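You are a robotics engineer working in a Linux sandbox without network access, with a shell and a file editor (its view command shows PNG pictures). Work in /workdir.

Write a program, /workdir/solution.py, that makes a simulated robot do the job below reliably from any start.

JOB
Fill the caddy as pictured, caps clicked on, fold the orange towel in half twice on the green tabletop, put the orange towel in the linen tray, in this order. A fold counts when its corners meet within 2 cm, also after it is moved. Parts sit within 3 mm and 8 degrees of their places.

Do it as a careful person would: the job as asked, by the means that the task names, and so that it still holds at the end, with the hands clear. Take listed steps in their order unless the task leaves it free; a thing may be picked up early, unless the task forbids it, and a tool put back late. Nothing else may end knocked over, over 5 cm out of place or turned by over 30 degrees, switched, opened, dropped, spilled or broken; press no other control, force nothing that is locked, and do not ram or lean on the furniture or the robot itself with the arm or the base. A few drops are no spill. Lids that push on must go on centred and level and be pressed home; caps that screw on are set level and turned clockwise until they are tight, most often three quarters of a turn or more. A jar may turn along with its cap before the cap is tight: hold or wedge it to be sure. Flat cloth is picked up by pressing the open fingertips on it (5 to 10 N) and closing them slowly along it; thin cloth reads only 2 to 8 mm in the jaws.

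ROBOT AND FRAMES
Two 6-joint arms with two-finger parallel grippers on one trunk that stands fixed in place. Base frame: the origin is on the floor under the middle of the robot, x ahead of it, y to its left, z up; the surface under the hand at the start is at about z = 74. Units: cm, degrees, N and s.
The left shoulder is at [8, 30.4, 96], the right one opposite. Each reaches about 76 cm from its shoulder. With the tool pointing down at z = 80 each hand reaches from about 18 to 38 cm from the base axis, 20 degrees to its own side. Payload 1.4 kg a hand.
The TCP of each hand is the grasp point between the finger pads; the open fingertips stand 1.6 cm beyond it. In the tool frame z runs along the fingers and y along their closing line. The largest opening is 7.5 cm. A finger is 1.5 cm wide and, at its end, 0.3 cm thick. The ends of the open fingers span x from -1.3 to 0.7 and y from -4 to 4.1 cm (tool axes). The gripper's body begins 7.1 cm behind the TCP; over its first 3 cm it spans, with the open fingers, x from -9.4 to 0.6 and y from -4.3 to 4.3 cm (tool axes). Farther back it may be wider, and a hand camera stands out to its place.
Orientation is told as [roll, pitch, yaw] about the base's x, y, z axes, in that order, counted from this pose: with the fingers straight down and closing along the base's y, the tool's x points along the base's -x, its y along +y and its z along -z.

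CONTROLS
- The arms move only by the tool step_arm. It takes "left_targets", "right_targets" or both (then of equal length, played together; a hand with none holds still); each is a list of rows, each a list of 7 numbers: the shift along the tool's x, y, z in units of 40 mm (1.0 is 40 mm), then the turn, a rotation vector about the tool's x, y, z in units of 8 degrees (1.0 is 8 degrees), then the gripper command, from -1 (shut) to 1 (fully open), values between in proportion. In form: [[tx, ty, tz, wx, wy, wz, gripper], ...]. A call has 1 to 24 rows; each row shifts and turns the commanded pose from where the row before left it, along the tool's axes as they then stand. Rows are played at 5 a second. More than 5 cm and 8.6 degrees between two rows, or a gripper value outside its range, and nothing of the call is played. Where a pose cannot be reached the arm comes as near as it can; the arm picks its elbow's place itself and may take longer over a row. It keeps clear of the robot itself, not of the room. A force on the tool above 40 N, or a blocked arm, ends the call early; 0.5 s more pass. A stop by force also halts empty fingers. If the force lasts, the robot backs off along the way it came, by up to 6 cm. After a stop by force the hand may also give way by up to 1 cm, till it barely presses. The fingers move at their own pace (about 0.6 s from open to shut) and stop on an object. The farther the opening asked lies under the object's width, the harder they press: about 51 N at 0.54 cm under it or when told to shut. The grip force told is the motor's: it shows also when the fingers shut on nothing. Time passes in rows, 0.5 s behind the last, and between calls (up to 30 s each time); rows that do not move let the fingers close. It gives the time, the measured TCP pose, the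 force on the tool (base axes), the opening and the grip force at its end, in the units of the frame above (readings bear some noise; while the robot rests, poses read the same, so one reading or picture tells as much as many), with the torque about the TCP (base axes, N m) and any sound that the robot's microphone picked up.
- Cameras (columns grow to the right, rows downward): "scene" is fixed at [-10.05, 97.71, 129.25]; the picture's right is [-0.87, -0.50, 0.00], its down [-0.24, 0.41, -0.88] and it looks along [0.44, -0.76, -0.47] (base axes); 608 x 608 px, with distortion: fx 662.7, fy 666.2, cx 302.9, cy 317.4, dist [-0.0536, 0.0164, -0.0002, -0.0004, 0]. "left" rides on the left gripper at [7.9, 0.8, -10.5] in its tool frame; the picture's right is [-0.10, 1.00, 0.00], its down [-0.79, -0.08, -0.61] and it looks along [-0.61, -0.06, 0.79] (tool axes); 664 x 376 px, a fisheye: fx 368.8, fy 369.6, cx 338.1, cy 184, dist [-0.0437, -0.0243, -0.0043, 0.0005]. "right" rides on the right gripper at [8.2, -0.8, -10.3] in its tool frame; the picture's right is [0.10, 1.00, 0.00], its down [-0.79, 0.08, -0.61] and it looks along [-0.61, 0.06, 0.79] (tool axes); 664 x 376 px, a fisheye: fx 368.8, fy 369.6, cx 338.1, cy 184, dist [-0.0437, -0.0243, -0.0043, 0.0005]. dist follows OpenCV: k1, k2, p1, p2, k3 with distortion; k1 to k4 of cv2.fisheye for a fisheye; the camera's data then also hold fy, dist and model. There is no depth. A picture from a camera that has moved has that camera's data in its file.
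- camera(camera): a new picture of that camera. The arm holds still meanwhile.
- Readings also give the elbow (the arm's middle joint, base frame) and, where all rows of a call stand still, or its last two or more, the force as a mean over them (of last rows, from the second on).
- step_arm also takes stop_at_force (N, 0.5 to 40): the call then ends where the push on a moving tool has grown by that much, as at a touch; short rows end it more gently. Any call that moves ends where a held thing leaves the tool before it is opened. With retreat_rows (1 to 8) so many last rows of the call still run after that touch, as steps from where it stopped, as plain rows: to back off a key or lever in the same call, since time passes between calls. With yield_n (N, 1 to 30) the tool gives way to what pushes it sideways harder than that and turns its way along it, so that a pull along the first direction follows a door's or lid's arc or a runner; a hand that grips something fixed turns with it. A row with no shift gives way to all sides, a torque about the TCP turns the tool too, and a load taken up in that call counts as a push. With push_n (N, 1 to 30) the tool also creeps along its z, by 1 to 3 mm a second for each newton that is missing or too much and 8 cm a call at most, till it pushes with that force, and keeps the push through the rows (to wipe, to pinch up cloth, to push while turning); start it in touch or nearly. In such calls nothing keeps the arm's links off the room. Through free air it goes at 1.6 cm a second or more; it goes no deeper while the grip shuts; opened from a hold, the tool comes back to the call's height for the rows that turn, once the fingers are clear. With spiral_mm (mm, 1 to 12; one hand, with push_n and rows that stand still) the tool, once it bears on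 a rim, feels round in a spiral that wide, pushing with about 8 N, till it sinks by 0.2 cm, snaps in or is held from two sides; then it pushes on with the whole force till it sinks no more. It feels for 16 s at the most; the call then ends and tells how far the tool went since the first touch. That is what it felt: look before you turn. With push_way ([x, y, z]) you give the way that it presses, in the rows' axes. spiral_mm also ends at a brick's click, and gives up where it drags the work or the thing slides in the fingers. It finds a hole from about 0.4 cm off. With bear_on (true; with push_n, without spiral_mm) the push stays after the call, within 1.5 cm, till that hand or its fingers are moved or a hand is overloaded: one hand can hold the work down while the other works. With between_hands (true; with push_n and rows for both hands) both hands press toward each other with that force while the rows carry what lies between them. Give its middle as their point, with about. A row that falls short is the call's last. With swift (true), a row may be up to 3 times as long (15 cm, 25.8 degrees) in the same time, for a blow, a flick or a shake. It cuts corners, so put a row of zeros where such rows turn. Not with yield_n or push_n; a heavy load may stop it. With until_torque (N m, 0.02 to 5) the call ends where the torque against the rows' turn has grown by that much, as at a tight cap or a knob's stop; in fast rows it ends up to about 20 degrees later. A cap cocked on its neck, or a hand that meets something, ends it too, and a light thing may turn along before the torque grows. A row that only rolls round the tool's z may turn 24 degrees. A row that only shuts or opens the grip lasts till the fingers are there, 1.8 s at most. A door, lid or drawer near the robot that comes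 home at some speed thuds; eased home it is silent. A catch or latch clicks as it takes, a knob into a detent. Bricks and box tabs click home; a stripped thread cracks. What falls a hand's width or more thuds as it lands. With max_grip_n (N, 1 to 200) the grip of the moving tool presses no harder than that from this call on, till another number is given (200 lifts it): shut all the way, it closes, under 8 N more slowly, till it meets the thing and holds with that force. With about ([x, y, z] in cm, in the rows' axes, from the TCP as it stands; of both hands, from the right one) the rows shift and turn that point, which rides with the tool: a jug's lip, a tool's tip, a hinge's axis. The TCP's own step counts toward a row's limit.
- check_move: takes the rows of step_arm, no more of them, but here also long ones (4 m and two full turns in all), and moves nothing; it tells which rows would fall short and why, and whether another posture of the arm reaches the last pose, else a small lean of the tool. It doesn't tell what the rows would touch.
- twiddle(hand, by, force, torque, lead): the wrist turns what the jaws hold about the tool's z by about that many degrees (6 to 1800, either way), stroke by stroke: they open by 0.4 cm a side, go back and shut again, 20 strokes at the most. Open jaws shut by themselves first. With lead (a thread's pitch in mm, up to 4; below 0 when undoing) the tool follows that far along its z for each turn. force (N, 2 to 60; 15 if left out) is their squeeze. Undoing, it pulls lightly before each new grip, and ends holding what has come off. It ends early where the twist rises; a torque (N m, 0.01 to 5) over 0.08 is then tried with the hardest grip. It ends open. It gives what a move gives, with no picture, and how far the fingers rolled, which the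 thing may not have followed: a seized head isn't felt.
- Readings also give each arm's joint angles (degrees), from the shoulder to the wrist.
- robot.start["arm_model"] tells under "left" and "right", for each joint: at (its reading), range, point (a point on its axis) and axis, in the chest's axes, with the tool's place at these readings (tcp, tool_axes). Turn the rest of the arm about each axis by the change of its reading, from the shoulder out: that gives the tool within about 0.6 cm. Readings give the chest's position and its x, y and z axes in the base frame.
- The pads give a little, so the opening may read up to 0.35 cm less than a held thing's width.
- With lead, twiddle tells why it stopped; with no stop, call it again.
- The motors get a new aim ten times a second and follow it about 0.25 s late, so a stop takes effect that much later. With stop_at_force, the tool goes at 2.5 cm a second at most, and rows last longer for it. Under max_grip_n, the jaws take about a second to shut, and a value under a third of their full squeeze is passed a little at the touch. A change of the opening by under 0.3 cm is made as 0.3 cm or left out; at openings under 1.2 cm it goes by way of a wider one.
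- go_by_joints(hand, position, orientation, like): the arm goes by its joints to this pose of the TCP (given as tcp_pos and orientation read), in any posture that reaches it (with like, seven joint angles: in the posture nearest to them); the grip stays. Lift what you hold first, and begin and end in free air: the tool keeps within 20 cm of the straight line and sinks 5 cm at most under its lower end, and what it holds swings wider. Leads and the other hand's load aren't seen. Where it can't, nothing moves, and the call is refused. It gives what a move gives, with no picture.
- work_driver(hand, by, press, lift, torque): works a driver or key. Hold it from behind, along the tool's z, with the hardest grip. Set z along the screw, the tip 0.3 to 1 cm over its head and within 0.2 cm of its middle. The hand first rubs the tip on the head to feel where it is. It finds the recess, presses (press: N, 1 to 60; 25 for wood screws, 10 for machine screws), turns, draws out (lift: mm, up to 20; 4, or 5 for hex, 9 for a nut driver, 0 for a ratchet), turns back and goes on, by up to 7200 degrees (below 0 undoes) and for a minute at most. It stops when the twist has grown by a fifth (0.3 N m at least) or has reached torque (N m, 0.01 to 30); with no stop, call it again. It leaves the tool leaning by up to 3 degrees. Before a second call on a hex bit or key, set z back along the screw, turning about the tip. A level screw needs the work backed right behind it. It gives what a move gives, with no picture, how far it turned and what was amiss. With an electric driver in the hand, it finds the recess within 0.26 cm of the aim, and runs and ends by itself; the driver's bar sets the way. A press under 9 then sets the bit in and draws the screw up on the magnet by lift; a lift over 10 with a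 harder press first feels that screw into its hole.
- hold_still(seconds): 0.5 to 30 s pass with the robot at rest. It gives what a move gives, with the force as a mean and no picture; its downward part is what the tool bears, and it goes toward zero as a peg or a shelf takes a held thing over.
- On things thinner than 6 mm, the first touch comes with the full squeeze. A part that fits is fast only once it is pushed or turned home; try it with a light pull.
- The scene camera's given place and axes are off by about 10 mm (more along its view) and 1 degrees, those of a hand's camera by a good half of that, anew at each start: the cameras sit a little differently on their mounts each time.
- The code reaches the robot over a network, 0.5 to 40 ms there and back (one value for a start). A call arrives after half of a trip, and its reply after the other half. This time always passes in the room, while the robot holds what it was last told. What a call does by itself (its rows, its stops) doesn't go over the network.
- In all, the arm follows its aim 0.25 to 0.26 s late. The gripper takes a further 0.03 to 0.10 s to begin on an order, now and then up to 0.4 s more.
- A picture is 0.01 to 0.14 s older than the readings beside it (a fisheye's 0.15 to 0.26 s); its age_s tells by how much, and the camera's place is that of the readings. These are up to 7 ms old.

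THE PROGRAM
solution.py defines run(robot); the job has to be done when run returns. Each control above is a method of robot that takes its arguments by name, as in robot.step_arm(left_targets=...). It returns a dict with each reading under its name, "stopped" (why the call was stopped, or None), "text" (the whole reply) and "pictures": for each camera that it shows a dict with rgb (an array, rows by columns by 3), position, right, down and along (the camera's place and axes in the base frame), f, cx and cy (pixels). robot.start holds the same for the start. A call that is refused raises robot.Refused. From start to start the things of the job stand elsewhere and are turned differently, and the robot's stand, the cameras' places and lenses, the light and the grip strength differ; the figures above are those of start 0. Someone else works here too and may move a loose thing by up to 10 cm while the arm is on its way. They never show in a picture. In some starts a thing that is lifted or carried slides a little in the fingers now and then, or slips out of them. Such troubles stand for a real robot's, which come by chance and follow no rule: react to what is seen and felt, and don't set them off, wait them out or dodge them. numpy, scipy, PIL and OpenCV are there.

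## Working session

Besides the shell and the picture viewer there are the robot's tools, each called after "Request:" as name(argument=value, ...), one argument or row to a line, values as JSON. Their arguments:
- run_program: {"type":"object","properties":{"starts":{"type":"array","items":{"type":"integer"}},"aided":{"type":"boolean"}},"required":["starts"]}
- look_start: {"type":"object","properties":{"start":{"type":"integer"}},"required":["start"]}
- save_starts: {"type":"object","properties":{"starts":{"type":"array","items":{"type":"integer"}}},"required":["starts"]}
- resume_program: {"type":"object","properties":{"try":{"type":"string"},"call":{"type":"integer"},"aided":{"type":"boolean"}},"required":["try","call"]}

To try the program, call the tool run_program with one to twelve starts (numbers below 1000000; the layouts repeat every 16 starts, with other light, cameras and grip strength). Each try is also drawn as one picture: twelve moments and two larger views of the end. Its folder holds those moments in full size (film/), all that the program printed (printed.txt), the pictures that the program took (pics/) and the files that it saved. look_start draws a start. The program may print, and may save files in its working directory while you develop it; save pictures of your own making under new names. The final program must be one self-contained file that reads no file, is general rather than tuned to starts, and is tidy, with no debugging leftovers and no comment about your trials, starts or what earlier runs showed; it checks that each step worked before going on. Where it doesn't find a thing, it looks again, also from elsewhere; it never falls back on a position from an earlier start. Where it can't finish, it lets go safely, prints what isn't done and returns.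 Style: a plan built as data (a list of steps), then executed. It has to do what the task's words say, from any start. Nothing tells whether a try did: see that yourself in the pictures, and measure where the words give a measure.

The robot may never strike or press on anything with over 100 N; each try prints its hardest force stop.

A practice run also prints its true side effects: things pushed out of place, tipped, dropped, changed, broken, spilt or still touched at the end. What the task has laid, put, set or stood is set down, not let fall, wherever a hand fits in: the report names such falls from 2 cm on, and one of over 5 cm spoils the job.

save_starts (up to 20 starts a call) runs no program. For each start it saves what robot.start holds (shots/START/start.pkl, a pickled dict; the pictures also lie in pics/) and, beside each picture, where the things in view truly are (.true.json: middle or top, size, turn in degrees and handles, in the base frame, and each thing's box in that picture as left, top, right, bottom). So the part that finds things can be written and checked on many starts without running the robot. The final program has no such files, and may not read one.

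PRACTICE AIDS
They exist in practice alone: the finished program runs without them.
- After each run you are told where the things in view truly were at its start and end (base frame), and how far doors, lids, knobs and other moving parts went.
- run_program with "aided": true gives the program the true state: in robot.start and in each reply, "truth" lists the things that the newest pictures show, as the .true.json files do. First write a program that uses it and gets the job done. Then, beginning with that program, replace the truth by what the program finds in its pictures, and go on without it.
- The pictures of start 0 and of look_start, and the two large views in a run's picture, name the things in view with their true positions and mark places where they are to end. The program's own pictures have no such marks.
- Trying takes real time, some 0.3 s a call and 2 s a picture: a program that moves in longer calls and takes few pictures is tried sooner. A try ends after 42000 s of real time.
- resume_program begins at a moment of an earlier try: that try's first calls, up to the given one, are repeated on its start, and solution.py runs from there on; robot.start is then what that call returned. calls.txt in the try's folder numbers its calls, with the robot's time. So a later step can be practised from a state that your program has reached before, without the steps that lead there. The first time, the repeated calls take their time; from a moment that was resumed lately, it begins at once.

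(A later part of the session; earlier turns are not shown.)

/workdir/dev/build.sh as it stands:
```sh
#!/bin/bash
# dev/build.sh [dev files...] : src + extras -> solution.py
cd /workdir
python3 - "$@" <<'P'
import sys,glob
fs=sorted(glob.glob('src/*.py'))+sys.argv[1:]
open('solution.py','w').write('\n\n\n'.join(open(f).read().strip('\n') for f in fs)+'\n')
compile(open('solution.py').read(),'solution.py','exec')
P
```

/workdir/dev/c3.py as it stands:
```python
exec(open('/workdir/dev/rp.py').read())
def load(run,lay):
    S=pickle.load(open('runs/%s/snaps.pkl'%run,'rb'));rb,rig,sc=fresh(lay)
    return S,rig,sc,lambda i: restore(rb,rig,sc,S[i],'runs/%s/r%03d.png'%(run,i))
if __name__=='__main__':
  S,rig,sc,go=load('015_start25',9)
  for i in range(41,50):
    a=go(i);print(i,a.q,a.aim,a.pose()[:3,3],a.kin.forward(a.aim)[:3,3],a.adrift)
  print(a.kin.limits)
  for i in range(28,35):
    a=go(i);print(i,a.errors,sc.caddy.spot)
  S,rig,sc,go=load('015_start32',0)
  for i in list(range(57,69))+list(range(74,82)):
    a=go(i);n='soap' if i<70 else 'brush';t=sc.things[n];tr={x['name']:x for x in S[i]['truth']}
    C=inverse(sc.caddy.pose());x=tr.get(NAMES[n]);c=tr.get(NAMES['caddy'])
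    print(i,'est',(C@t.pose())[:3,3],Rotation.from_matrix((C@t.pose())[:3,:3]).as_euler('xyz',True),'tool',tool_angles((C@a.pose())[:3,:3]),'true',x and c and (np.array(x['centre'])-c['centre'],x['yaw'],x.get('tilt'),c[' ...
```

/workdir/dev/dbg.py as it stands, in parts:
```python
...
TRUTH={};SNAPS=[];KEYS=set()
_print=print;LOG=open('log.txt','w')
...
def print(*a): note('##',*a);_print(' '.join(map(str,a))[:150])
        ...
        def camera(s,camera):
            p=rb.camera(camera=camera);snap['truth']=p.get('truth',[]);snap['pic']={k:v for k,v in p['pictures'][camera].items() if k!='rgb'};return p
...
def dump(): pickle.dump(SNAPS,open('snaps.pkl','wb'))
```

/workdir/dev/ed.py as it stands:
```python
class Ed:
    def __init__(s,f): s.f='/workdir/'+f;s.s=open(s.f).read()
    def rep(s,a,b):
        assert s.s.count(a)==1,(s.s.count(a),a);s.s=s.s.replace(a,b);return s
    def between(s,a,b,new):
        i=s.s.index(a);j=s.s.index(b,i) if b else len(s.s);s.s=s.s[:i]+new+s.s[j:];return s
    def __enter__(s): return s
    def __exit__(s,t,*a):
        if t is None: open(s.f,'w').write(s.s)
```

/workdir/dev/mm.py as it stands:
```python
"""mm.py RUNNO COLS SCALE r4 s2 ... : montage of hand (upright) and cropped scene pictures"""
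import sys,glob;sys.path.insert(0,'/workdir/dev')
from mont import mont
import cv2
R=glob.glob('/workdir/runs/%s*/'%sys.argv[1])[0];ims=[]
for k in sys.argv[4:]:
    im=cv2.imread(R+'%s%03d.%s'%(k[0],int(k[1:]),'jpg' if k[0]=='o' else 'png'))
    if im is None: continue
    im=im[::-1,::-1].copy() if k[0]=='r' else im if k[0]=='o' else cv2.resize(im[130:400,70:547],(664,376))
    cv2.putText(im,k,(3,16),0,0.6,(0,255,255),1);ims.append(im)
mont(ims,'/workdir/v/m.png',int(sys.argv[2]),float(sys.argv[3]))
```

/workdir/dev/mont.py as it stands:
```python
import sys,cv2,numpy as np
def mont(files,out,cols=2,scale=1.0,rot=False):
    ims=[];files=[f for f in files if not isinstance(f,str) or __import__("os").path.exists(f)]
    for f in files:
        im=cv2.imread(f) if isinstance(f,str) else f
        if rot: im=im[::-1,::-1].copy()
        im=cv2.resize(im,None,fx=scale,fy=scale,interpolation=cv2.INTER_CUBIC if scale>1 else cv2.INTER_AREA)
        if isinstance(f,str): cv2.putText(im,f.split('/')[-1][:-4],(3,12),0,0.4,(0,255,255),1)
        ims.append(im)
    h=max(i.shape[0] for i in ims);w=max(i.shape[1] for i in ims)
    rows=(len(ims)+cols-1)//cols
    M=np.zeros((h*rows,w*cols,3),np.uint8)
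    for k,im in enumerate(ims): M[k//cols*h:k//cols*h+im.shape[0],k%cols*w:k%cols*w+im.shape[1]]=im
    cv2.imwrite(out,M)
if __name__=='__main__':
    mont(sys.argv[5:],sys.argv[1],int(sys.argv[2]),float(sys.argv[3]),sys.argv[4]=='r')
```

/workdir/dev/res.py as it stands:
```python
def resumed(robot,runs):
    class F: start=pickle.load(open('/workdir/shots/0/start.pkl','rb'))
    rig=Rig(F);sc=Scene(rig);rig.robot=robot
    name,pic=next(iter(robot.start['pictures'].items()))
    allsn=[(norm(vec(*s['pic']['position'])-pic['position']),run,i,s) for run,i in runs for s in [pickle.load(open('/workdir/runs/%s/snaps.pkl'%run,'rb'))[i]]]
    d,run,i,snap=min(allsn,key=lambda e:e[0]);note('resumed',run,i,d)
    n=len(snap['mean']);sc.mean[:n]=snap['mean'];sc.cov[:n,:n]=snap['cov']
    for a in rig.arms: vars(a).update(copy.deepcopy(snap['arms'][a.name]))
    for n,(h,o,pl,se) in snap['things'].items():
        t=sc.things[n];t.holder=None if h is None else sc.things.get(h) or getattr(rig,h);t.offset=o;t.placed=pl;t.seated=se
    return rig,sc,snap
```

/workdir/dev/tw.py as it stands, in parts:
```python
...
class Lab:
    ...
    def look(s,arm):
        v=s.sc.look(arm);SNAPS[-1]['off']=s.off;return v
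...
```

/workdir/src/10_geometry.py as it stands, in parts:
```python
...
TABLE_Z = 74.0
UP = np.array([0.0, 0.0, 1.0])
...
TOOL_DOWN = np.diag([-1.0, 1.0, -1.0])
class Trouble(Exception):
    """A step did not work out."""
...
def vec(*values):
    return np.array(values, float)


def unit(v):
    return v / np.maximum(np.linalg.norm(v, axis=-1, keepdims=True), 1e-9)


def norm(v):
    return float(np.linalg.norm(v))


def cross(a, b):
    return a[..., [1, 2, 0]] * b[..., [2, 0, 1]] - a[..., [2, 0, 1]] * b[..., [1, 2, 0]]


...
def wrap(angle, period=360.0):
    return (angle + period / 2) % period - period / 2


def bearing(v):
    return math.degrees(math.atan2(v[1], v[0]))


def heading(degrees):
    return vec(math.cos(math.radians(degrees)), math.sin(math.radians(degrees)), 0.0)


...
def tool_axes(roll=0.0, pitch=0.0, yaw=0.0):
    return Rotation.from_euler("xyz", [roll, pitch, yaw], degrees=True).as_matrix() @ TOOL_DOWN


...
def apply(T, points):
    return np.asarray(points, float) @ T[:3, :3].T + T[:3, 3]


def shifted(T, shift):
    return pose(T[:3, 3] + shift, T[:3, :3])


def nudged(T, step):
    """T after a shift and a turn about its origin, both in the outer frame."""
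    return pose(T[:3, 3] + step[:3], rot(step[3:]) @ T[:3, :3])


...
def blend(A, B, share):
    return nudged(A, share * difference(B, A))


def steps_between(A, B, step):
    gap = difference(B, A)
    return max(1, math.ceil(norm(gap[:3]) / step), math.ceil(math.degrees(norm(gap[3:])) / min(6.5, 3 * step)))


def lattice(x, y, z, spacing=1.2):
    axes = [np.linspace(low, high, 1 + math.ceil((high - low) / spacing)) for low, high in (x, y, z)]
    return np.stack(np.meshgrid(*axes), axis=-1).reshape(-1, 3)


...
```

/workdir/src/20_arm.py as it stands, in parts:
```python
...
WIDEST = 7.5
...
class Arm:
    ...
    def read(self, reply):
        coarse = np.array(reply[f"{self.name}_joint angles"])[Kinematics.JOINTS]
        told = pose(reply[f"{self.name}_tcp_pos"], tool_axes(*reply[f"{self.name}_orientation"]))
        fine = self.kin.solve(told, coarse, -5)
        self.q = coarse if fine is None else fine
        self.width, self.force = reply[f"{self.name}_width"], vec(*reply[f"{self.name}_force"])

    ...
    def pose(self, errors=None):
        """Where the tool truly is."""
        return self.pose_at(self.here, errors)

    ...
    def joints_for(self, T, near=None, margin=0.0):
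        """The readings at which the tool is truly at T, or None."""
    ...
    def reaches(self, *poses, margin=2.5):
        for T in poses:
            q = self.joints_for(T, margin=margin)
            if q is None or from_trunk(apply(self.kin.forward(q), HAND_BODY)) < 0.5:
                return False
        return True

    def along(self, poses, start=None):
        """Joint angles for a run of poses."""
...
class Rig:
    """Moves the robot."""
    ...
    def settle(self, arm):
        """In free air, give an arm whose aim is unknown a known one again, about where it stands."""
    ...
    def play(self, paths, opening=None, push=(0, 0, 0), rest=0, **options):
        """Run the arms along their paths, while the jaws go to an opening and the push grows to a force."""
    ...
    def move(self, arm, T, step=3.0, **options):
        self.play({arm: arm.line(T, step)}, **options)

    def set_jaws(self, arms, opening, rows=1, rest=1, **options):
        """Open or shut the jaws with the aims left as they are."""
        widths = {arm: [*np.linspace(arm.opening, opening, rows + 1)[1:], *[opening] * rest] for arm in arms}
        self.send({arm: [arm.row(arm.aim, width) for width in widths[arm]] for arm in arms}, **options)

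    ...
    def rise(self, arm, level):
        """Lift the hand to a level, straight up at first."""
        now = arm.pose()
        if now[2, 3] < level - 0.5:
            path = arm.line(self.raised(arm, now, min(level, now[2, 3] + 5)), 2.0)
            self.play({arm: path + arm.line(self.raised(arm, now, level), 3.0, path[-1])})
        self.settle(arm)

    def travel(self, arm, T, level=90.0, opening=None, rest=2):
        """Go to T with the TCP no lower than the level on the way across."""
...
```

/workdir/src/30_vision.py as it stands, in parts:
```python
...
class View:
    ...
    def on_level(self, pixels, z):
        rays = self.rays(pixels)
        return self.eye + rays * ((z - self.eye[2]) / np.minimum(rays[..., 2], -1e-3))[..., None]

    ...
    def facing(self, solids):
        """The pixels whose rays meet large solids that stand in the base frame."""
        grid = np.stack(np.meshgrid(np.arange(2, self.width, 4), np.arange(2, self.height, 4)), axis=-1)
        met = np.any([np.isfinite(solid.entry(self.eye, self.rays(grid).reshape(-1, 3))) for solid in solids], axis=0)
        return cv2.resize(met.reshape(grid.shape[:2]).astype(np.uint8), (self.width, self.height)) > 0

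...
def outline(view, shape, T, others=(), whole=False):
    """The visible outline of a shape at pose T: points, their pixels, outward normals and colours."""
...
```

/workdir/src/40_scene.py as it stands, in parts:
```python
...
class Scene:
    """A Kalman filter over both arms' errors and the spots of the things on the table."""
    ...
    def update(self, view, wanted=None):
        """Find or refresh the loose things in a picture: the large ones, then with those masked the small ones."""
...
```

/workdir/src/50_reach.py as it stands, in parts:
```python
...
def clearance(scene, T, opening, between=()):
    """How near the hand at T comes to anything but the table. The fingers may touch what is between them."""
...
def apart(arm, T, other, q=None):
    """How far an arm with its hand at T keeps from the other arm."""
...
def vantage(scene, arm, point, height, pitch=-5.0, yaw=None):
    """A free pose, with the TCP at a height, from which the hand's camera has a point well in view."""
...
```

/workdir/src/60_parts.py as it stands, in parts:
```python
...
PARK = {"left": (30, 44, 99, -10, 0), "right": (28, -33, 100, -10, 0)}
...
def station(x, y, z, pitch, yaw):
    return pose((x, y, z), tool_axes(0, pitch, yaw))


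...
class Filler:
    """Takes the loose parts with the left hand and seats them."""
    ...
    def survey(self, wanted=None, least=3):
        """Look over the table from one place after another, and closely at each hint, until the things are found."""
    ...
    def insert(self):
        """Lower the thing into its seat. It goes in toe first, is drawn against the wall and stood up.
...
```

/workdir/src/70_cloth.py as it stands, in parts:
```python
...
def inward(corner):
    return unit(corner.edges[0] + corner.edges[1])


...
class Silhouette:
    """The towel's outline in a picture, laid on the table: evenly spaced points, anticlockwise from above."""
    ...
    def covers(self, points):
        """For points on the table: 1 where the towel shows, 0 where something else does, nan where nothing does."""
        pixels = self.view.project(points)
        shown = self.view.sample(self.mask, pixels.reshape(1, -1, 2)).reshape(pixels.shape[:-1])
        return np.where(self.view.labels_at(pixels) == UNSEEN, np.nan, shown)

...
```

Request:
resume_program(
  try="027_start19",
  call=368,
  aided=true,
)

```text
start 19: the program ran to its end; ended at 587 s after 32 calls; force stops 0; side effects: kit towel is still touched; picture: runs/033_start19/film.png
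truly, at the start (base frame, cm): shampoo bottle middle [37.7, 28.3, 79.1], turned 106.0 degrees; shower gel bottle middle [30.6, 25.3, 79.1], turned -142.0 degrees; conditioner bottle middle [23.1, 5.9, 79.1], turned -79.0 degrees; tooth mug middle [50.5, 47.9, 77.5], turned 121.0 degrees; guest soap middle [30.7, 37.0, 75.1], turned -88.0 degrees; small nail brush middle [21.4, 41.3, 75.2], turned -54.0 degrees; shower coin middle [31.2, 18.2, 75.8], turned -92.0 degrees; blue bottle cap middle [21.6, 31.5, 75.0], turned -120.0 degrees; green bottle cap middle [22.4, 26.7, 75.0], turned 0.0 degrees; pink bottle cap middle [32.9, 11.2, 75.0], turned -81.0 degrees; orange towel middle [49.4, -18.9, 76.1], its own corners [[45.7, -14.4, 74.2], [60.3, -21.5, 74.3], [56.8, -29.7, 74.9], [37.4, -12.3, 74.3]], 25% lying open; green tabletop top [52.0, -11.0, 74.0], turned 90.0 degrees; kit basket top [37.2, -47.9, 74.4], turned -92.0 degrees; token holder middle [31.4, 18.2, 74.7], turned -92.0 degrees; shower caddy middle [50.0, 26.5, 75.7], turned -90.0 degrees; linen tray middle [37.2, -47.9, 76.2], turned -92.0 degrees
truly, at the end (base frame, cm): shampoo bottle middle [53.3, 33.8, 79.9], turned 109.0 degrees; shower gel bottle middle [53.3, 27.6, 79.9], turned -134.0 degrees; conditioner bottle middle [53.4, 21.3, 79.9], turned -46.0 degrees; tooth mug middle [47.0, 34.3, 78.3], turned 111.0 degrees; guest soap middle [46.8, 28.2, 75.9], turned -90.0 degrees; small nail brush middle [46.8, 21.6, 76.1], turned -90.0 degrees; shower coin middle [53.3, 16.9, 76.1], turned -90.0 degrees; blue bottle cap middle [53.3, 33.8, 84.9], turned 110.0 degrees; green bottle cap middle [53.3, 27.6, 84.9], turned 106.0 degrees; pink bottle cap middle [53.4, 21.3, 84.9], turned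 -70.0 degrees; orange towel middle [63.9, -6.6, 106.9], its own corners [[64.5, -20.7, 125.4], [63.3, -15.1, 80.7], [66.8, -3.2, 84.9], [60.2, 0.2, 121.6]], 9% lying open; green tabletop top [52.0, -11.0, 74.0], turned 90.0 degrees
TROUBLE no lean left (27, np.float64(0.7155425008244496), 77) 0
```

```bash
cd /workdir; cat runs/033*/log.txt | cut -c1-260; python3 dev/mm.py 033 3 0.6 s1 s2 s3 s5 s6 s7 s8 s9 r2
```

```text
  [-1] resumed 027_start19 9 0.028284271247461298
  [-1] s000  45.7 8.0 74.3 | 33.9 -26.7 74.6 | 24.5 -30.0 74.3 | 24.6 6.8 81.1 sides 36.7 10.0 37.4 22.2 open 0.47 L 25.1 9.2 77.5 0.7 R 38.0 -18.3 89.8 5.97
  [0] corners [([45.17, 7.63], 90, 0.43)]
  [0] sweep [ -5.   -16.    -7.02] [43.94  8.96 74.02] [43.22  4.03 74.44]
  [0] w 2.41 [4.4 6.9 4.5] [43.3   5.91 73.82]
  [0] w 0.59 [4.3 7.4 4.2] [43.09  4.79 73.89]
  [1] swept 44.8 4.2 77.1 | 33.9 -26.7 74.5 | 24.5 -29.9 74.3 | 24.6 6.8 81.1 sides 32.9 9.9 37.3 20.8 open 0.45 L 25.1 9.2 77.5 0.7 R 42.9 3.9 76.7 0.59
  [1] APART 0.3355391192287292
  [1] span 23.0 21.43 0.7 0.4
  [1] s001 hang 46.4 -21.5 125.0 | 43.4 -14.5 80.5 | 45.7 -4.4 85.2 | 41.3 -0.7 122.6 sides 45.1 11.4 37.8 21.6 open 0.09 L 45.2 0.5 125.4 0.68 R 45.4 -20.5 124.9 0.4
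  [1] s002 hang -45 45.8 -21.4 126.2 | 42.3 -18.8 81.6 | 47.5 -3.1 84.4 | 41.3 1.2 123.8 sides 44.8 16.8 40.1 23.2 open 0.09 L 45.1 0.3 125.9 0.68 R 44.9 -20.4 125.9 0.4
  [1] APART 0.4698500306529745
  [1] s003 hang -90 46.4 -21.1 125.2 | 43.7 -20.0 80.7 | 47.0 1.9 82.9 | 41.3 2.2 125.4 sides 44.6 22.3 42.9 23.9 open 0.1 L 45.0 0.1 125.5 0.68 R 45.5 -20.1 125.1 0.4
  [1] APART 0.05541891272932009
  [1] s004 hang 0 45.8 -21.6 126.3 | 43.4 -17.8 81.7 | 46.4 -4.8 84.8 | 41.2 -1.2 122.7 sides 44.8 13.7 38.4 21.2 open 0.09 L 45.0 0.3 125.6 0.68 R 44.9 -20.5 126.1 0.4
  [1] s005 hang 45 45.8 -21.5 126.1 | 42.1 -14.8 81.7 | 46.3 -8.8 86.4 | 41.4 -3.4 123.7 sides 45.1 8.7 38.0 18.8 open 0.09 L 44.9 0.2 125.7 0.68 R 44.9 -20.4 126.0 0.4
  [1] APART 0.233694492581299
  [1] s006 hang 90 46.5 -21.3 125.9 | 43.6 -12.3 81.7 | 45.9 -6.5 87.0 | 41.6 -4.0 125.1 sides 45.2 8.2 38.4 18.0 open 0.09 L 44.8 0.4 125.3 0.68 R 45.5 -20.3 125.8 0.4
  [1] APART 0.6345464864411755
  [1] s007 shaken 45.6 -21.7 125.8 | 42.3 -15.8 81.2 | 47.7 -3.9 85.2 | 41.0 -0.8 122.9 sides 45.1 13.7 38.4 21.6 open 0.09 L 45.0 0.3 126.1 0.68 R 44.7 -20.6 125.6 0.4
  [1] s008  65.2 -21.0 125.4 | 64.0 -15.4 80.7 | 67.5 -3.5 84.9 | 60.9 -0.1 121.6 sides 45.1 13.1 37.4 21.7 open 0.09 L 63.8 0.3 125.5 0.68 R 64.3 -20.3 124.8 0.4
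  [1] ## TROUBLE no lean left (27, np.float64(0.7155425008244496), 77) 0[ WARN:0@0.082] global loadsave.cpp:275 findDecoder imread_('/workdir/runs/033_start19/s009.png'): can't open/read file: check file path/integrity
[ WARN:0@0.082] global loadsave.cpp:275 findDecoder imread_('/workdir/runs/033_start19/r002.png'): can't open/read file: check file path/integrity
```

View /workdir/v/m.png

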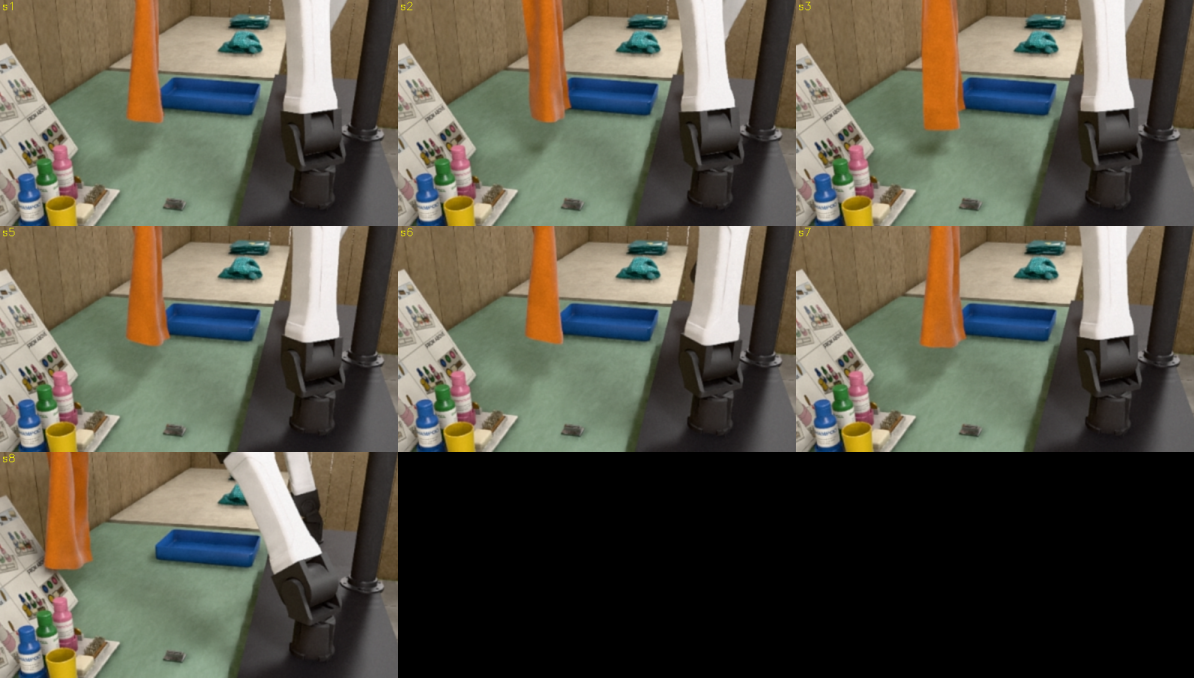

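```bash
cd /workdir
cat > src/75_hands.py <<'E'
# ---------------------------------------------------------------- hands on cloth

TIP = vec(-0.12, 0.0, 1.65)
PRESS = 6.0
STANDBY = {"left": (27, 30, 98, 0, -20), "right": (28, -36, 98, 0, 10)}

# A pinch: where the finger on the cloth stands, the way to the other finger, how far off that one starts,
# and the hand's yaw and pitch.
Pinch = namedtuple("Pinch", "point out opening yaw pitch")


def level(point, z=TABLE_Z):
    return vec(point[0], point[1], z)


def hand_at(tip, yaw, roll=0.0, pitch=0.0):
    """The hand with its fingertips at a point, rolled about a level line along its yaw."""
    R = tool_axes(roll, 0, yaw) @ TOOL_DOWN @ tool_axes(0, pitch, 0)
    return pose(vec(*tip) - R @ TIP, R)


def tip_of(arm):
    return apply(arm.pose(), TIP)


def leant_out(arm, T, margin=3.0):
    """A pose leant about the fingertips, away from the shoulder, as far as the arm needs to reach it."""
    tip = T @ pose(TIP)
    axis = cross(unit((tip[:3, 3] - arm.kin.points[0]) * (1, 1, 0)), UP)
    for lean in (*range(0, 80, 2), *range(-2, -30, -2)):
        leant = nudged(tip, np.r_[0, 0, 0, math.radians(lean) * axis]) @ pose(-TIP)
        if arm.reaches(leant, margin=margin):
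            return leant
    raise Trouble(f"the {arm.name} hand cannot reach {tip[:3, 3].round(1)}")


class Hands:
    """Moves the two hands past each other, and pinches up cloth."""

    def __init__(self, rig, scene):
        self.rig, self.scene = rig, scene

    def other(self, arm):
        return self.rig.left if arm is self.rig.right else self.rig.right

    def steer(self, goals, step=2.5, **options):
        """Take the fingertips on straight lines through lists of poses."""
        poses = {arm: [arm.pose()] for arm in goals}
        for ends in zip(*goals.values()):
            ends = {arm: leant_out(arm, T, 2.0) for arm, T in zip(goals, ends)}
            count = max(steps_between(poses[arm][-1], T, step) for arm, T in ends.items())
            for arm, T in ends.items():
                A, B = poses[arm][-1] @ pose(TIP), T @ pose(TIP)
                poses[arm] += [leant_out(arm, blend(A, B, (i + 1) / count) @ pose(-TIP), 0.5) for i in range(count)]
        paths = {arm: arm.along(poses[arm][1:]) for arm in goals}
        arm = next(iter(goals))
        theirs = paths.get(self.other(arm), itertools.repeat(None))
        gap = min(apart(arm, T, self.other(arm), q) for T, q in zip(poses[arm][1:], theirs))
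        if gap < 2:
            note("APART", gap)
        if gap < 0:
            raise Trouble("the hands would meet")
        self.rig.play(paths, **options)

    def stand_by(self, arm):
        self.rig.travel(arm, station(*STANDBY[arm.name]), 93.0, WIDEST)

    @staticmethod
    def pinching(pinch, width):
        """The hand in a pinch, at a width of its jaws. It is rolled so that the outer finger is on the table."""
        side = np.sign(heading(pinch.yaw + 90) @ pinch.out)
        middle = level(pinch.point) + (pinch.out + UP * math.sin(math.radians(5))) * width / 2
        return hand_at(middle, pinch.yaw, -5 * side, pinch.pitch)

    def plan(self, arm, point, out, opening, yaws=None, pitch=-15):
        """The most comfortable pinch that the hand has room for, or None."""
        yaws = sorted((wrap(bearing(out) + turn) for turn in (90, -90)), key=lambda yaw: abs(yaw - facing(arm, point))) if yaws is None else yaws
        for yaw, lean in itertools.product(yaws, (0, -5, -10, 5, -15, 10, -20, 15, -25, 20, -30, 25, 30, 35, 40)):
            pinch = Pinch(level(point), out, opening, yaw, pitch + lean)
            wide, shut = self.pinching(pinch, opening), self.pinching(pinch, 0.0)
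            if arm.reaches(wide, shut, shifted(wide, 4 * UP)) and clearance(self.scene, wide, opening) > 0.7:
                return pinch
        return None

    def hover(self, arm, pinch, height):
        self.rig.travel(arm, shifted(self.pinching(pinch, pinch.opening), height * UP), 85.0, pinch.opening)

    def pinch(self, arm, pinch):
        """Pin the cloth with one finger, sweep its edge up with the other and lift. Returns whether it holds."""
        rig = self.rig
        rig.move(arm, self.pinching(pinch, pinch.opening), 0.7)
        rig.play({arm: [arm.goal] * 2}, push=-PRESS * UP, rest=1, max_grip_n=200)
        for _ in range(3):
            widths = np.linspace(arm.opening, 0, 2 + int(arm.opening / 0.65))[1:]
            try:
                rig.play({arm: arm.along([self.pinching(pinch, width) for width in widths])}, 0.0, -PRESS * UP, rest=2)
                break
            except Stopped:
                arm.adrift, arm.opening = False, arm.width
        w = arm.width
        rig.play({arm: [arm.goal] + arm.line(shifted(self.pinching(pinch, 0.0), 3 * UP), 1.0, arm.goal)}, rest=1)
        note("pinched", arm.name, pinch, w, arm.width)
        return self.holds(arm)

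    @staticmethod
    def holds(arm):
        return arm.opening < 0.1 and 0.12 < arm.width < 3.5
E
python3 - <<'E'
import sys;sys.path.insert(0,'dev')
from ed import Ed
with Ed('src/70_cloth.py') as e:
    e.between('        outward = unit(view.on_level(pixels + normals','        turned_away','''        ground = view.on_level(smooth, TABLE_Z)
        out = cross(np.roll(ground, -1, axis=0) - np.roll(ground, 1, axis=0), UP[None])
''')
    e.s+='''

class Footprint:
    """The part of the table that the towel covers, as far as several pictures agree on it."""

    GRID = lattice((10, 85), (-70, 35), (TABLE_Z + 0.3,) * 2, 0.5).reshape(211, 151, 3)

    def __init__(self, silhouettes):
        votes = np.array([silhouette.covers(self.GRID) for silhouette in silhouettes])
        parts, count = ndimage.label(ndimage.binary_opening((votes == 1).any(axis=0) & ~(votes == 0).any(axis=0)))
        self.mask = parts == 1 + np.argmax(np.bincount(parts.ravel(), minlength=2)[1:])
        self.points = self.GRID[self.mask] * (1, 1, 0) + TABLE_Z * UP
        self.area = 0.25 * len(self.points)
        if self.area < 60:
            raise Trouble("the towel does not show")
        self.middle = self.points.mean(axis=0)

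    def ends(self):
        """The two points that lie farthest apart."""
        hull = self.points[ConvexHull(self.points[:, :2]).vertices]
        return hull[list(np.unravel_index(cdist(hull, hull).argmax(), (len(hull),) * 2))]

    def outward(self, point):
        """The way out of the towel at a point of its outline."""
        return unit(level(point) - self.points[np.linalg.norm(self.points - level(point), axis=1) < 7].mean(axis=0))
'''
E
cat > dev/tdbg.py <<'E'
TDBG={'n':0,'k':0,'obj':None}
class Counted:
    def __init__(s,robot): s.r=robot
    def __getattr__(s,name):
        f=getattr(s.r,name)
        if name in('start','Refused'): return f
        def g(**k):
            TDBG['n']+=1;r=f(**k)
            for t in r.get('truth') or []: TRUTH[t['name']]=t
            return r
        return g
_snapshot=snapshot
def snapshot(sc):
    d=_snapshot(sc);d['call']=TDBG['n']+1;o=TDBG['obj']
    if o is not None:
        d['state']={k:copy.deepcopy({a.name:x for a,x in v.items()} if isinstance(v,dict) else v) for k,v in vars(o).items() if k not in('rig','scene','hands','left','right','arms')}
    return d
def note(*a): _print('  [%d c%d]'%(len(SNAPS)-1,SNAPS[-1]['call'] if SNAPS else 0),*a,file=LOG,flush=True)
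def truec(): return np.array(TRUTH['orange towel']['own_corners'])
def tell(label=''):
    t=TRUTH.get('orange towel');rig=TDBG['rig'];f=lambda v:' '.join('%.1f'%x for x in v)
    hands=['L',f(tip_of(rig.left)),rig.left.width,'R',f(tip_of(rig.right)),rig.right.width]
    if t is None: return note(label,*hands)
    C=truec();note(label,' | '.join(map(f,C)),'sides',f(np.linalg.norm(C-np.roll(C,-1,0),axis=1)),'open',t['lies_open'],*hands)
def shot(label=''):
    r=TDBG['rig'].robot.camera(camera='scene');cv2.imwrite('s%03d.png'%TDBG['k'],np.asarray(r['pictures']['scene']['rgb'])[...,::-1]);tell('s%d %s'%(TDBG['k'],label));TDBG['k']+=1
def begin(robot,runs=()):
    """a fresh rig, or the state of the snapshot that the try is resumed from"""
    if len(robot.start['pictures'])>1:
        rig=Rig(Counted(robot));TDBG['rig']=rig;return rig,Scene(rig),None
    name,pic=next(iter(robot.start['pictures'].items()))
    def unlike(run,i): return np.abs(cv2.imread('/workdir/runs/%s/r%03d.png'%(run,i))[...,::-1].astype(float)-pic['rgb']).mean()
    close=[(run,i) for run in runs for i,s in enumerate(pickle.load(open('/workdir/runs/%s/snaps.pkl'%run,'rb'))) if norm(vec(*s['pic']['position'])-pic['position'])<0.3]
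    rig,sc,snap=resumed(robot,[min(close,key=lambda e:unlike(*e))]);rig.robot=Counted(robot);TDBG['rig']=rig;TDBG['n']=snap.get('call',0)
    for t in snap['truth']: TRUTH[t['name']]=t
    return rig,sc,snap
def adopt(obj,snap):
    TDBG['obj']=obj
    for k,v in (snap or {}).get('state',{}).items(): setattr(obj,k,{getattr(obj.rig,a):x for a,x in v.items()} if isinstance(v,dict) else v)
    return obj
E
cat > dev/e19.py <<'E'
def run(robot):
    rig,sc,snap=begin(robot);L,R=rig.arms;H=Hands(rig,sc)
    def see(arm): return Silhouette(sc.look(arm))
    def line(x,z,yl,w,yaws,pitch=(0,0)): return {L:hand_at((x,yl,z),yaws[0],0,pitch[0]),R:hand_at((x,yl-w,z),yaws[1],0,pitch[1])}
    def go(lines,**k): H.steer({a:[l[a] for l in lines] for a in (L,R)},**k)
    def taut(make,w0,w1,step=2):
        for w in np.arange(w0,w1,step):
            go([make(w)],rest=1);got=(tip_of(L)-tip_of(R))[1]
            if w-got>1.2: break
        note('span',w,got,L.width,R.width);return got
    def corners(arm):
        cs=[c for c in see(arm).corners() if c.flaw<0.9];note('corners',[(c.point[:2].round(1).tolist(),round(c.angle),round(float(c.flaw),2),round(bearing(inward(c)))) for c in cs]);return cs
    def lay(yl,w,yaws,d):
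        go([line(27,74+d+4,yl,w,yaws)],rest=8);shot('hang')
        go([line(27,74+d+2,yl,w,yaws),line(46,74+d-4,yl,w,yaws)],step=2);shot('ramp')
        go([line(57,74+d-12,yl,w,yaws),line(57,81,yl,w-4,yaws)],step=2,rest=1);shot('laid')
    def take(arm,c,toward):
        for k in range(2):
            i=int(np.argmax(c.edges@unit(level(toward)-c.point)));along=c.edges[i];into=cross(UP,along)*(1-2*i)
            p=H.plan(arm,c.point+3.8*into+1.5*along,-into,5.0,[bearing(along)])
            if k==0:
                H.hover(arm,p,2.5);c=min(corners(arm)+[c._replace(point=c.point+1.5*UP)],key=lambda d:norm(d.point-c.point));c=c._replace(point=level(c.point))
        ok=H.pinch(arm,p);see(arm);tell('took');return p
    def free(arm,at,yaw):
        rig.set_jaws([arm],WIDEST,rest=2);rig.rise(arm,90);rig.travel(arm,vantage(sc,arm,level(at),90,0,yaw),90);return [c for c in corners(arm) if c.point[0]<46]
    try:
        for a in rig.arms: rig.settle(a)
        H.stand_by(R);Filler(rig,sc).survey([sc.caddy],3);rig.travel(L,station(*PARK['left']),93)
        S=[]
        for st in ((32,-8,96,-5,50),(36,0,92,-10,30),(28,-30,100,5,-20),(27,-20,98,0,20)):
            rig.travel(R,station(*st),93,WIDEST);v=sc.look(R);S.append(Silhouette(v));note([t.name for t in sc.update(v)])
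        F=Footprint(S[-1:]);rig.travel(R,vantage(sc,R,F.middle,90,0,80),90);S.append(see(R));H.stand_by(R)
        rig.travel(L,vantage(sc,L,F.middle,90,0,-70),93);S.append(see(L));H.stand_by(L);F=Footprint(S[-3:])
        a,b=sorted(F.ends(),key=lambda p:-p[1]);note('heap',F.middle,F.area,a,b);shot()
        for arm,e in((R,b),(L,a)):
            out=F.outward(e)
            for depth,opening in((4.5,5.7),(6.5,7)):
                p=H.plan(arm,e-depth*out,out,opening,pitch=-5);H.hover(arm,p,5);see(arm)
                if H.pinch(arm,p): break
            see(arm);tell()
            if arm is R: H.steer({R:[hand_at(level(a+(10,-24,0),84),p.yaw)]})
        yl=6;yaws=(0,0)
        w=taut(lambda w:line(42,104,yl,w,yaws),28,60)-1
        lay(yl,w,yaws,22)
        cs=free(L,(38,yl-10),-30);held=vec(57,yl,74)
        p=take(L,cs[0],held);yaws=(-45,0)
        w=taut(lambda w:line(42,106,yl,w,yaws),34,60)-1
        lay(yl,w,yaws,26)
        cs=free(R,(36,yl-12),30)
        q=take(R,cs[0],held);shot()
    except Exception as e:
        import traceback;print('TROUBLE',e);note(traceback.format_exc())
    finally: dump()
E
dev/build.sh dev/dbg.py dev/res.py dev/tdbg.py dev/e19.py
```

```text
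(no output)
```

Request:
run_program(
  starts=[5],
  aided=true,
)

```text
start 5: the program ran to its end; ended at 151 s after 89 calls; force stops 0; side effects: kit towel is still touched; picture: runs/034_start5/film.png
truly, at the start (base frame, cm): shampoo bottle middle [40.8, 48.7, 79.1], turned -102.0 degrees; shower gel bottle middle [39.7, 38.6, 79.1], turned -61.0 degrees; conditioner bottle middle [42.8, 18.5, 79.1], turned 176.0 degrees; tooth mug middle [32.6, 51.9, 77.5], turned 15.0 degrees; guest soap middle [33.6, 62.7, 75.1], turned -150.0 degrees; small nail brush middle [26.9, 22.4, 75.2], turned -50.0 degrees; shower coin middle [42.4, 28.9, 75.8], turned -113.0 degrees; blue bottle cap middle [49.3, 56.6, 75.0], turned 50.0 degrees; green bottle cap middle [35.4, 31.1, 75.0], turned 165.0 degrees; pink bottle cap middle [29.6, 39.9, 75.0], turned 172.0 degrees; orange towel middle [50.1, -6.4, 76.1], its own corners [[49.3, -0.8, 74.2], [58.5, -14.3, 74.3], [51.1, -19.2, 75.3], [43.6, 4.9, 74.3]], 26% lying open; green tabletop top [57.0, 4.0, 74.0], turned 90.0 degrees; kit basket top [39.9, -37.8, 74.4], turned -92.0 degrees; token holder middle [42.6, 28.8, 74.7], turned -113.0 degrees; linen tray middle [39.9, -37.8, 76.2], turned -92.0 degrees
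truly, at the end (base frame, cm): shampoo bottle middle [40.8, 48.7, 79.1], turned -102.0 degrees; shower gel bottle middle [39.7, 38.6, 79.1], turned -61.0 degrees; conditioner bottle middle [42.8, 18.5, 79.1], turned 176.0 degrees; tooth mug middle [32.6, 51.9, 77.5], turned 15.0 degrees; guest soap middle [33.6, 62.7, 75.1], turned -150.0 degrees; small nail brush middle [26.9, 22.4, 75.2], turned -50.0 degrees; shower coin middle [42.4, 28.9, 75.8], turned -113.0 degrees; blue bottle cap middle [49.3, 56.6, 75.0], turned 50.0 degrees; green bottle cap middle [35.4, 31.1, 75.0], turned 165.0 degrees; pink bottle cap middle [29.6, 39.9, 75.0], turned 172.0 degrees; orange towel middle [55.5, -12.4, 76.0], its own corners [[56.1, 8.5, 80.0], [57.7, -32.6, 74.3], [51.5, -20.6, 74.3], [41.9, 8.1, 74.3]], 38% lying open; green tabletop top [57.0, 4.0, 74.0], turned 90.0 degrees; token holder middle [42.6, 28.8, 74.7], turned -113.0 degrees; shower caddy middle [55.0, 41.5, 75.7], turned -90.0 degrees; linen tray middle [39.9, -37.8, 76.2], turned -92.0 degrees; leaflet middle [74.1, 44.9, 87.3], turned -94.0 degrees
TROUBLE the arm did not follow
```

```bash
cd /workdir; cat runs/034*/log.txt | sed 's/array//g;s/np.float64//g' | cut -c1-260
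```

```text
  [3 c12] ['pink bottle', 'caddy', 'brush']
  [4 c14] ['pink bottle', 'brush', 'green cap', 'green bottle', 'caddy', 'mug', 'blue bottle', 'pink cap']
  [5 c16] ['pink bottle', 'tray']
  [6 c18] ['brush', 'green cap', 'green bottle', 'coin holder', 'mug', 'tray', 'pink cap']
  [8 c23] heap [49.5  -7.02 74.  ] 403.5 [44.  8. 74.] [ 57.5 -20.5  74. ]
  [8 c23] s0  49.3 -0.8 74.2 | 58.5 -14.3 74.3 | 51.1 -19.2 75.3 | 43.6 4.9 74.3 sides 16.3 8.9 25.3 8.1 open 0.26 L 27.0 30.2 96.2 7.49 R 28.1 -36.1 96.7 7.49
  [9 c27] pinched right Pinch(point=([ 54.78, -16.92,  74.  ]), out=([ 0.61, -0.8 ,  0.  ]), opening=5.7, yaw=37.251016943865125, pitch=-10) 0.46 0.46
  [10 c32]  49.3 -0.8 74.2 | 58.2 -13.9 76.4 | 51.7 -18.9 75.2 | 43.6 4.9 74.3 sides 16.0 8.3 25.2 8.1 open 0.25 L 27.0 30.2 96.2 7.49 R 54.7 -17.2 76.4 0.46
  [11 c35] pinched left Pinch(point=([46.11,  4.03, 74.  ]), out=([-0.47,  0.88,  0.  ]), opening=5.7, yaw=28.033851891463797, pitch=-5) 0.61 0.57
  [12 c40]  49.3 -0.8 74.2 | 56.7 -12.5 83.7 | 49.4 -18.5 80.6 | 43.5 5.9 75.4 sides 16.8 9.9 25.6 8.9 open 0.25 L 46.0 4.1 76.9 0.57 R 53.8 -15.6 84.2 0.46
  [12 c40] span 54 52.54568023361893 0.53 0.46
  [12 c40] s1 hang 28.8 -4.0 76.6 | 31.8 -44.9 98.8 | 23.2 -36.9 86.4 | 25.0 7.0 98.4 sides 46.6 17.1 45.5 24.7 open 0.23 L 27.5 5.4 100.1 0.53 R 27.0 -45.4 99.9 0.46
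  [12 c40] s2 ramp 38.4 -3.6 74.3 | 50.8 -44.1 91.0 | 41.8 -36.6 78.4 | 44.5 7.5 89.7 sides 45.5 17.2 45.6 19.9 open 0.24 L 46.2 5.5 91.8 0.53 R 45.9 -45.5 91.6 0.46
  [12 c40] s3 laid 39.2 -2.5 74.3 | 61.1 -39.8 80.6 | 48.6 -31.9 74.7 | 55.4 7.9 78.8 sides 43.7 15.9 40.6 19.8 open 0.43 L 56.7 5.9 81.5 0.53 R 57.0 -41.2 80.9 0.46
  [13 c64] corners [([40.2, -4.1], 89, 0.18, -22)]
  [14 c66] corners [([40.4, -3.9], 89, 0.17, -22)]
  [14 c66] pinched left Pinch(point=([43.22, -6.81, 74.  ]), out=([-0.39,  0.92,  0.  ]), opening=5.0, yaw=22.72326516041806, pitch=-15) 0.49 0.49
  [15 c71] took 41.2 -5.2 76.1 | 61.0 -39.8 80.6 | 48.8 -32.3 74.7 | 54.9 8.6 74.3 sides 40.1 15.5 41.4 19.5 open 0.46 L 43.3 -6.3 76.4 0.49 R 57.0 -41.2 80.9 0.46
  [15 c71] span 46 44.07462018648625 0.49 0.46
  [15 c71] s4 hang 25.3 7.4 103.9 | 30.5 -36.8 102.5 | 21.9 -21.6 99.0 | 31.2 8.4 80.3 sides 44.5 17.8 36.6 24.3 open 0.22 L 27.5 5.8 104.2 0.49 R 26.6 -37.2 103.8 0.46
  [15 c71] s5 ramp 44.0 7.8 95.5 | 50.1 -35.7 94.9 | 40.2 -21.3 91.1 | 38.5 6.7 74.3 sides 43.9 17.9 32.7 21.9 open 0.23 L 45.6 5.7 96.0 0.49 R 46.1 -36.9 95.9 0.46
  [15 c71] s6 laid 56.0 8.3 80.0 | 60.7 -31.7 80.9 | 50.8 -20.2 74.3 | 41.9 8.1 74.3 sides 40.3 16.5 29.7 15.2 open 0.36 L 57.4 6.2 80.9 0.49 R 57.1 -33.1 81.5 0.46
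  [16 c88] corners [([42.9, 6.8], 97, 0.37, -44), ([74.7, 10.3], 92, 0.7, 172), ([51.0, -22.4], 80, 0.74, -9)]
  [16 c88] ASTRAY ['right hand out of reach, approached as far as the arm can: row 3 (row 3: the arm would meet the other arm; short by 1.7 cm and 3.0 degrees)'] [([  2.27,  30.89, -33.79,  -1.04,   7.8 ,  17.67])]
  [16 c88] ## TROUBLE the arm did not follow
  [16 c88] Traceback (most recent call last):
  File "solution.py", line 1972, in run
    q=take(R,cs[0],held);shot()
  File "solution.py", line 1944, in take
    H.hover(arm,p,2.5);c=min(corners(arm)+[c._replace(point=c.point+1.5*UP)],key=lambda d:norm(d.point-c.point));c=c._replace(point=level(c.point))
    ~~~~~~~^^^^^^^^^^^
  File "solution.py", line 1802, in hover
    self.rig.travel(arm, shifted(self.pinching(pinch, pinch.opening), height * UP), 85.0, pinch.opening)
    ~~~~~~~~~~~~~~~^^^^^^^^^^^^^^^^^^^^^^^^^^^^^^^^^^^^^^^^^^^^^^^^^^^^^^^^^^^^^^^^^^^^^^^^^^^^^^^^^^^^^
  File "solution.py", line 468, in travel
    self.play({arm: path}, opening, rest=rest)
    ~~~~~~~~~^^^^^^^^^^^^^^^^^^^^^^^^^^^^^^^^^
  File "solution.py", line 427, in play
    self.send(rows, **options)
    ~~~~~~~~~^^^^^^^^^^^^^^^^^
  File "solution.py", line 410, in send
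    raise Stopped(reply["stopped"] or "the arm did not follow")
<run_path>.Stopped: the arm did not follow
```

```bash
cd /workdir && python3 dev/mm.py 034 3 0.7 r7 r9 r11 s1 s3 r13 s4 s6 r16
```

```text
(no output)
```

View /workdir/v/m.png

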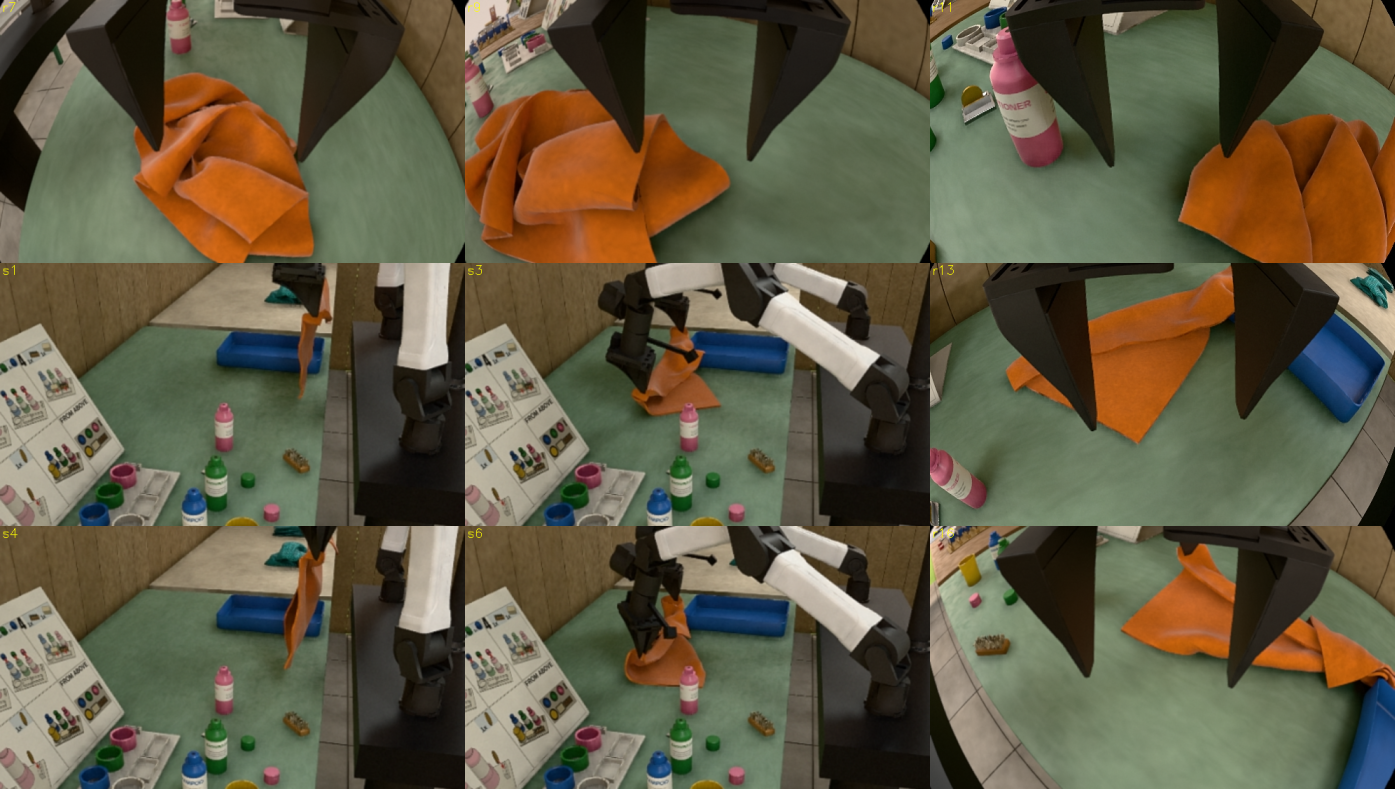

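```bash
cd /workdir
cat > dev/g1.py <<'E'
__name__='x'
exec(open('/workdir/dev/c3.py').read())
S,rig,sc,go=load('034_start5',5);go(16);L,R=rig.arms;H=Hands(rig,sc)
for A,dirn in (((42.9,6.8),5),((39,6),0),((39,-3),25),((35,-3),5)):
  al=heading(dirn);into=heading(dirn-90);print(A,dirn)
  yl=6 if A[0]>36 else -2
  for p in ((57,yl,81),(57,yl,88),(61,yl,79),(58,yl+5,80))[:4]:
    row=[]
    for ly in (-45,-70,-90,-110,-130):
        try: q=L.joints_for(leant_out(L,hand_at(p,ly)))
        except Trouble: continue
        row.append('%d:'%ly+'/'.join('%.1f'%min(apart(R,shifted(H.pinching(Pinch(level(A)+3.8*into+1.5*al,-into,5,dirn,pi),w),z*UP),L,q) for w,z in((5,0),(0,0),(5,3))) for pi in (-15,-30)))
    print(' ',p,*row)
E
python3 dev/g1.py 2>&1 | sed 's/np.float64//g'
```

```text
(42.9, 6.8) 5
  (57, 6, 81) -45:-3.3/-0.1 -70:-4.4/-1.0 -90:-4.9/-1.2 -110:-5.4/-1.7 -130:-5.4/-1.9
  (57, 6, 88) -45:-1.4/2.1 -70:-2.2/2.4 -90:-1.7/2.4 -110:-1.7/1.9 -130:-2.6/0.6
  (61, 6, 79) -45:-4.1/-1.4 -70:-5.1/-2.0 -90:-5.4/-2.2 -110:-5.8/-2.6 -130:-5.4/-2.2
  (58, 11, 80) -45:-1.4/0.9 -70:-2.2/0.4 -90:-2.5/0.3 -110:-2.9/-0.1 -130:-2.5/0.3
(39, 6) 0
  (57, 6, 81) -45:-1.2/1.4 -70:-2.1/0.6 -90:-2.6/0.3 -110:-3.1/-0.2 -130:-3.1/-0.5
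  (57, 6, 88) -45:1.3/4.6 -70:0.8/3.9 -90:0.6/3.6 -110:0.0/3.0 -130:-0.3/2.8
  (61, 6, 79) -45:-2.0/0.1 -70:-3.0/-0.6 -90:-3.4/-0.6 -110:-3.9/-1.3 -130:-3.5/-0.5
  (58, 11, 80) -45:0.6/2.4 -70:-0.3/1.8 -90:-0.6/1.8 -110:-1.1/1.3 -130:-0.5/2.0
(39, -3) 25
  (57, 6, 81) -45:4.0/7.0 -70:2.7/6.0 -90:1.2/4.3 -110:0.8/3.4 -130:0.5/3.4
  (57, 6, 88) -45:3.8/7.9 -70:3.1/7.4 -90:1.0/5.7 -110:0.3/5.1 -130:0.1/5.2
  (61, 6, 79) -45:4.5/8.2 -70:3.3/7.1 -90:2.7/6.6 -110:2.4/6.2 -130:2.5/6.1
  (58, 11, 80) -45:7.3/10.3 -70:6.0/9.1 -90:4.5/7.6 -110:3.8/6.7 -130:3.7/6.6
(35, -3) 5
  (57, -2, 81) -45:2.5/5.0 -70:1.4/3.9 -90:0.8/3.4 -110:0.5/3.3 -130:0.4/3.0
  (57, -2, 88) -45:5.3/8.1 -70:4.7/7.3 -90:4.1/6.9 -110:3.1/6.1 -130:1.9/5.5
  (61, -2, 79) -45:2.0/5.0 -70:0.9/3.9 -90:0.2/3.3 -110:-0.2/2.8 -130:-0.4/2.7
  (58, 3, 80) -45:4.6/7.2 -70:3.6/6.2 -90:3.0/5.7 -110:2.5/5.2 -130:2.8/5.5
```

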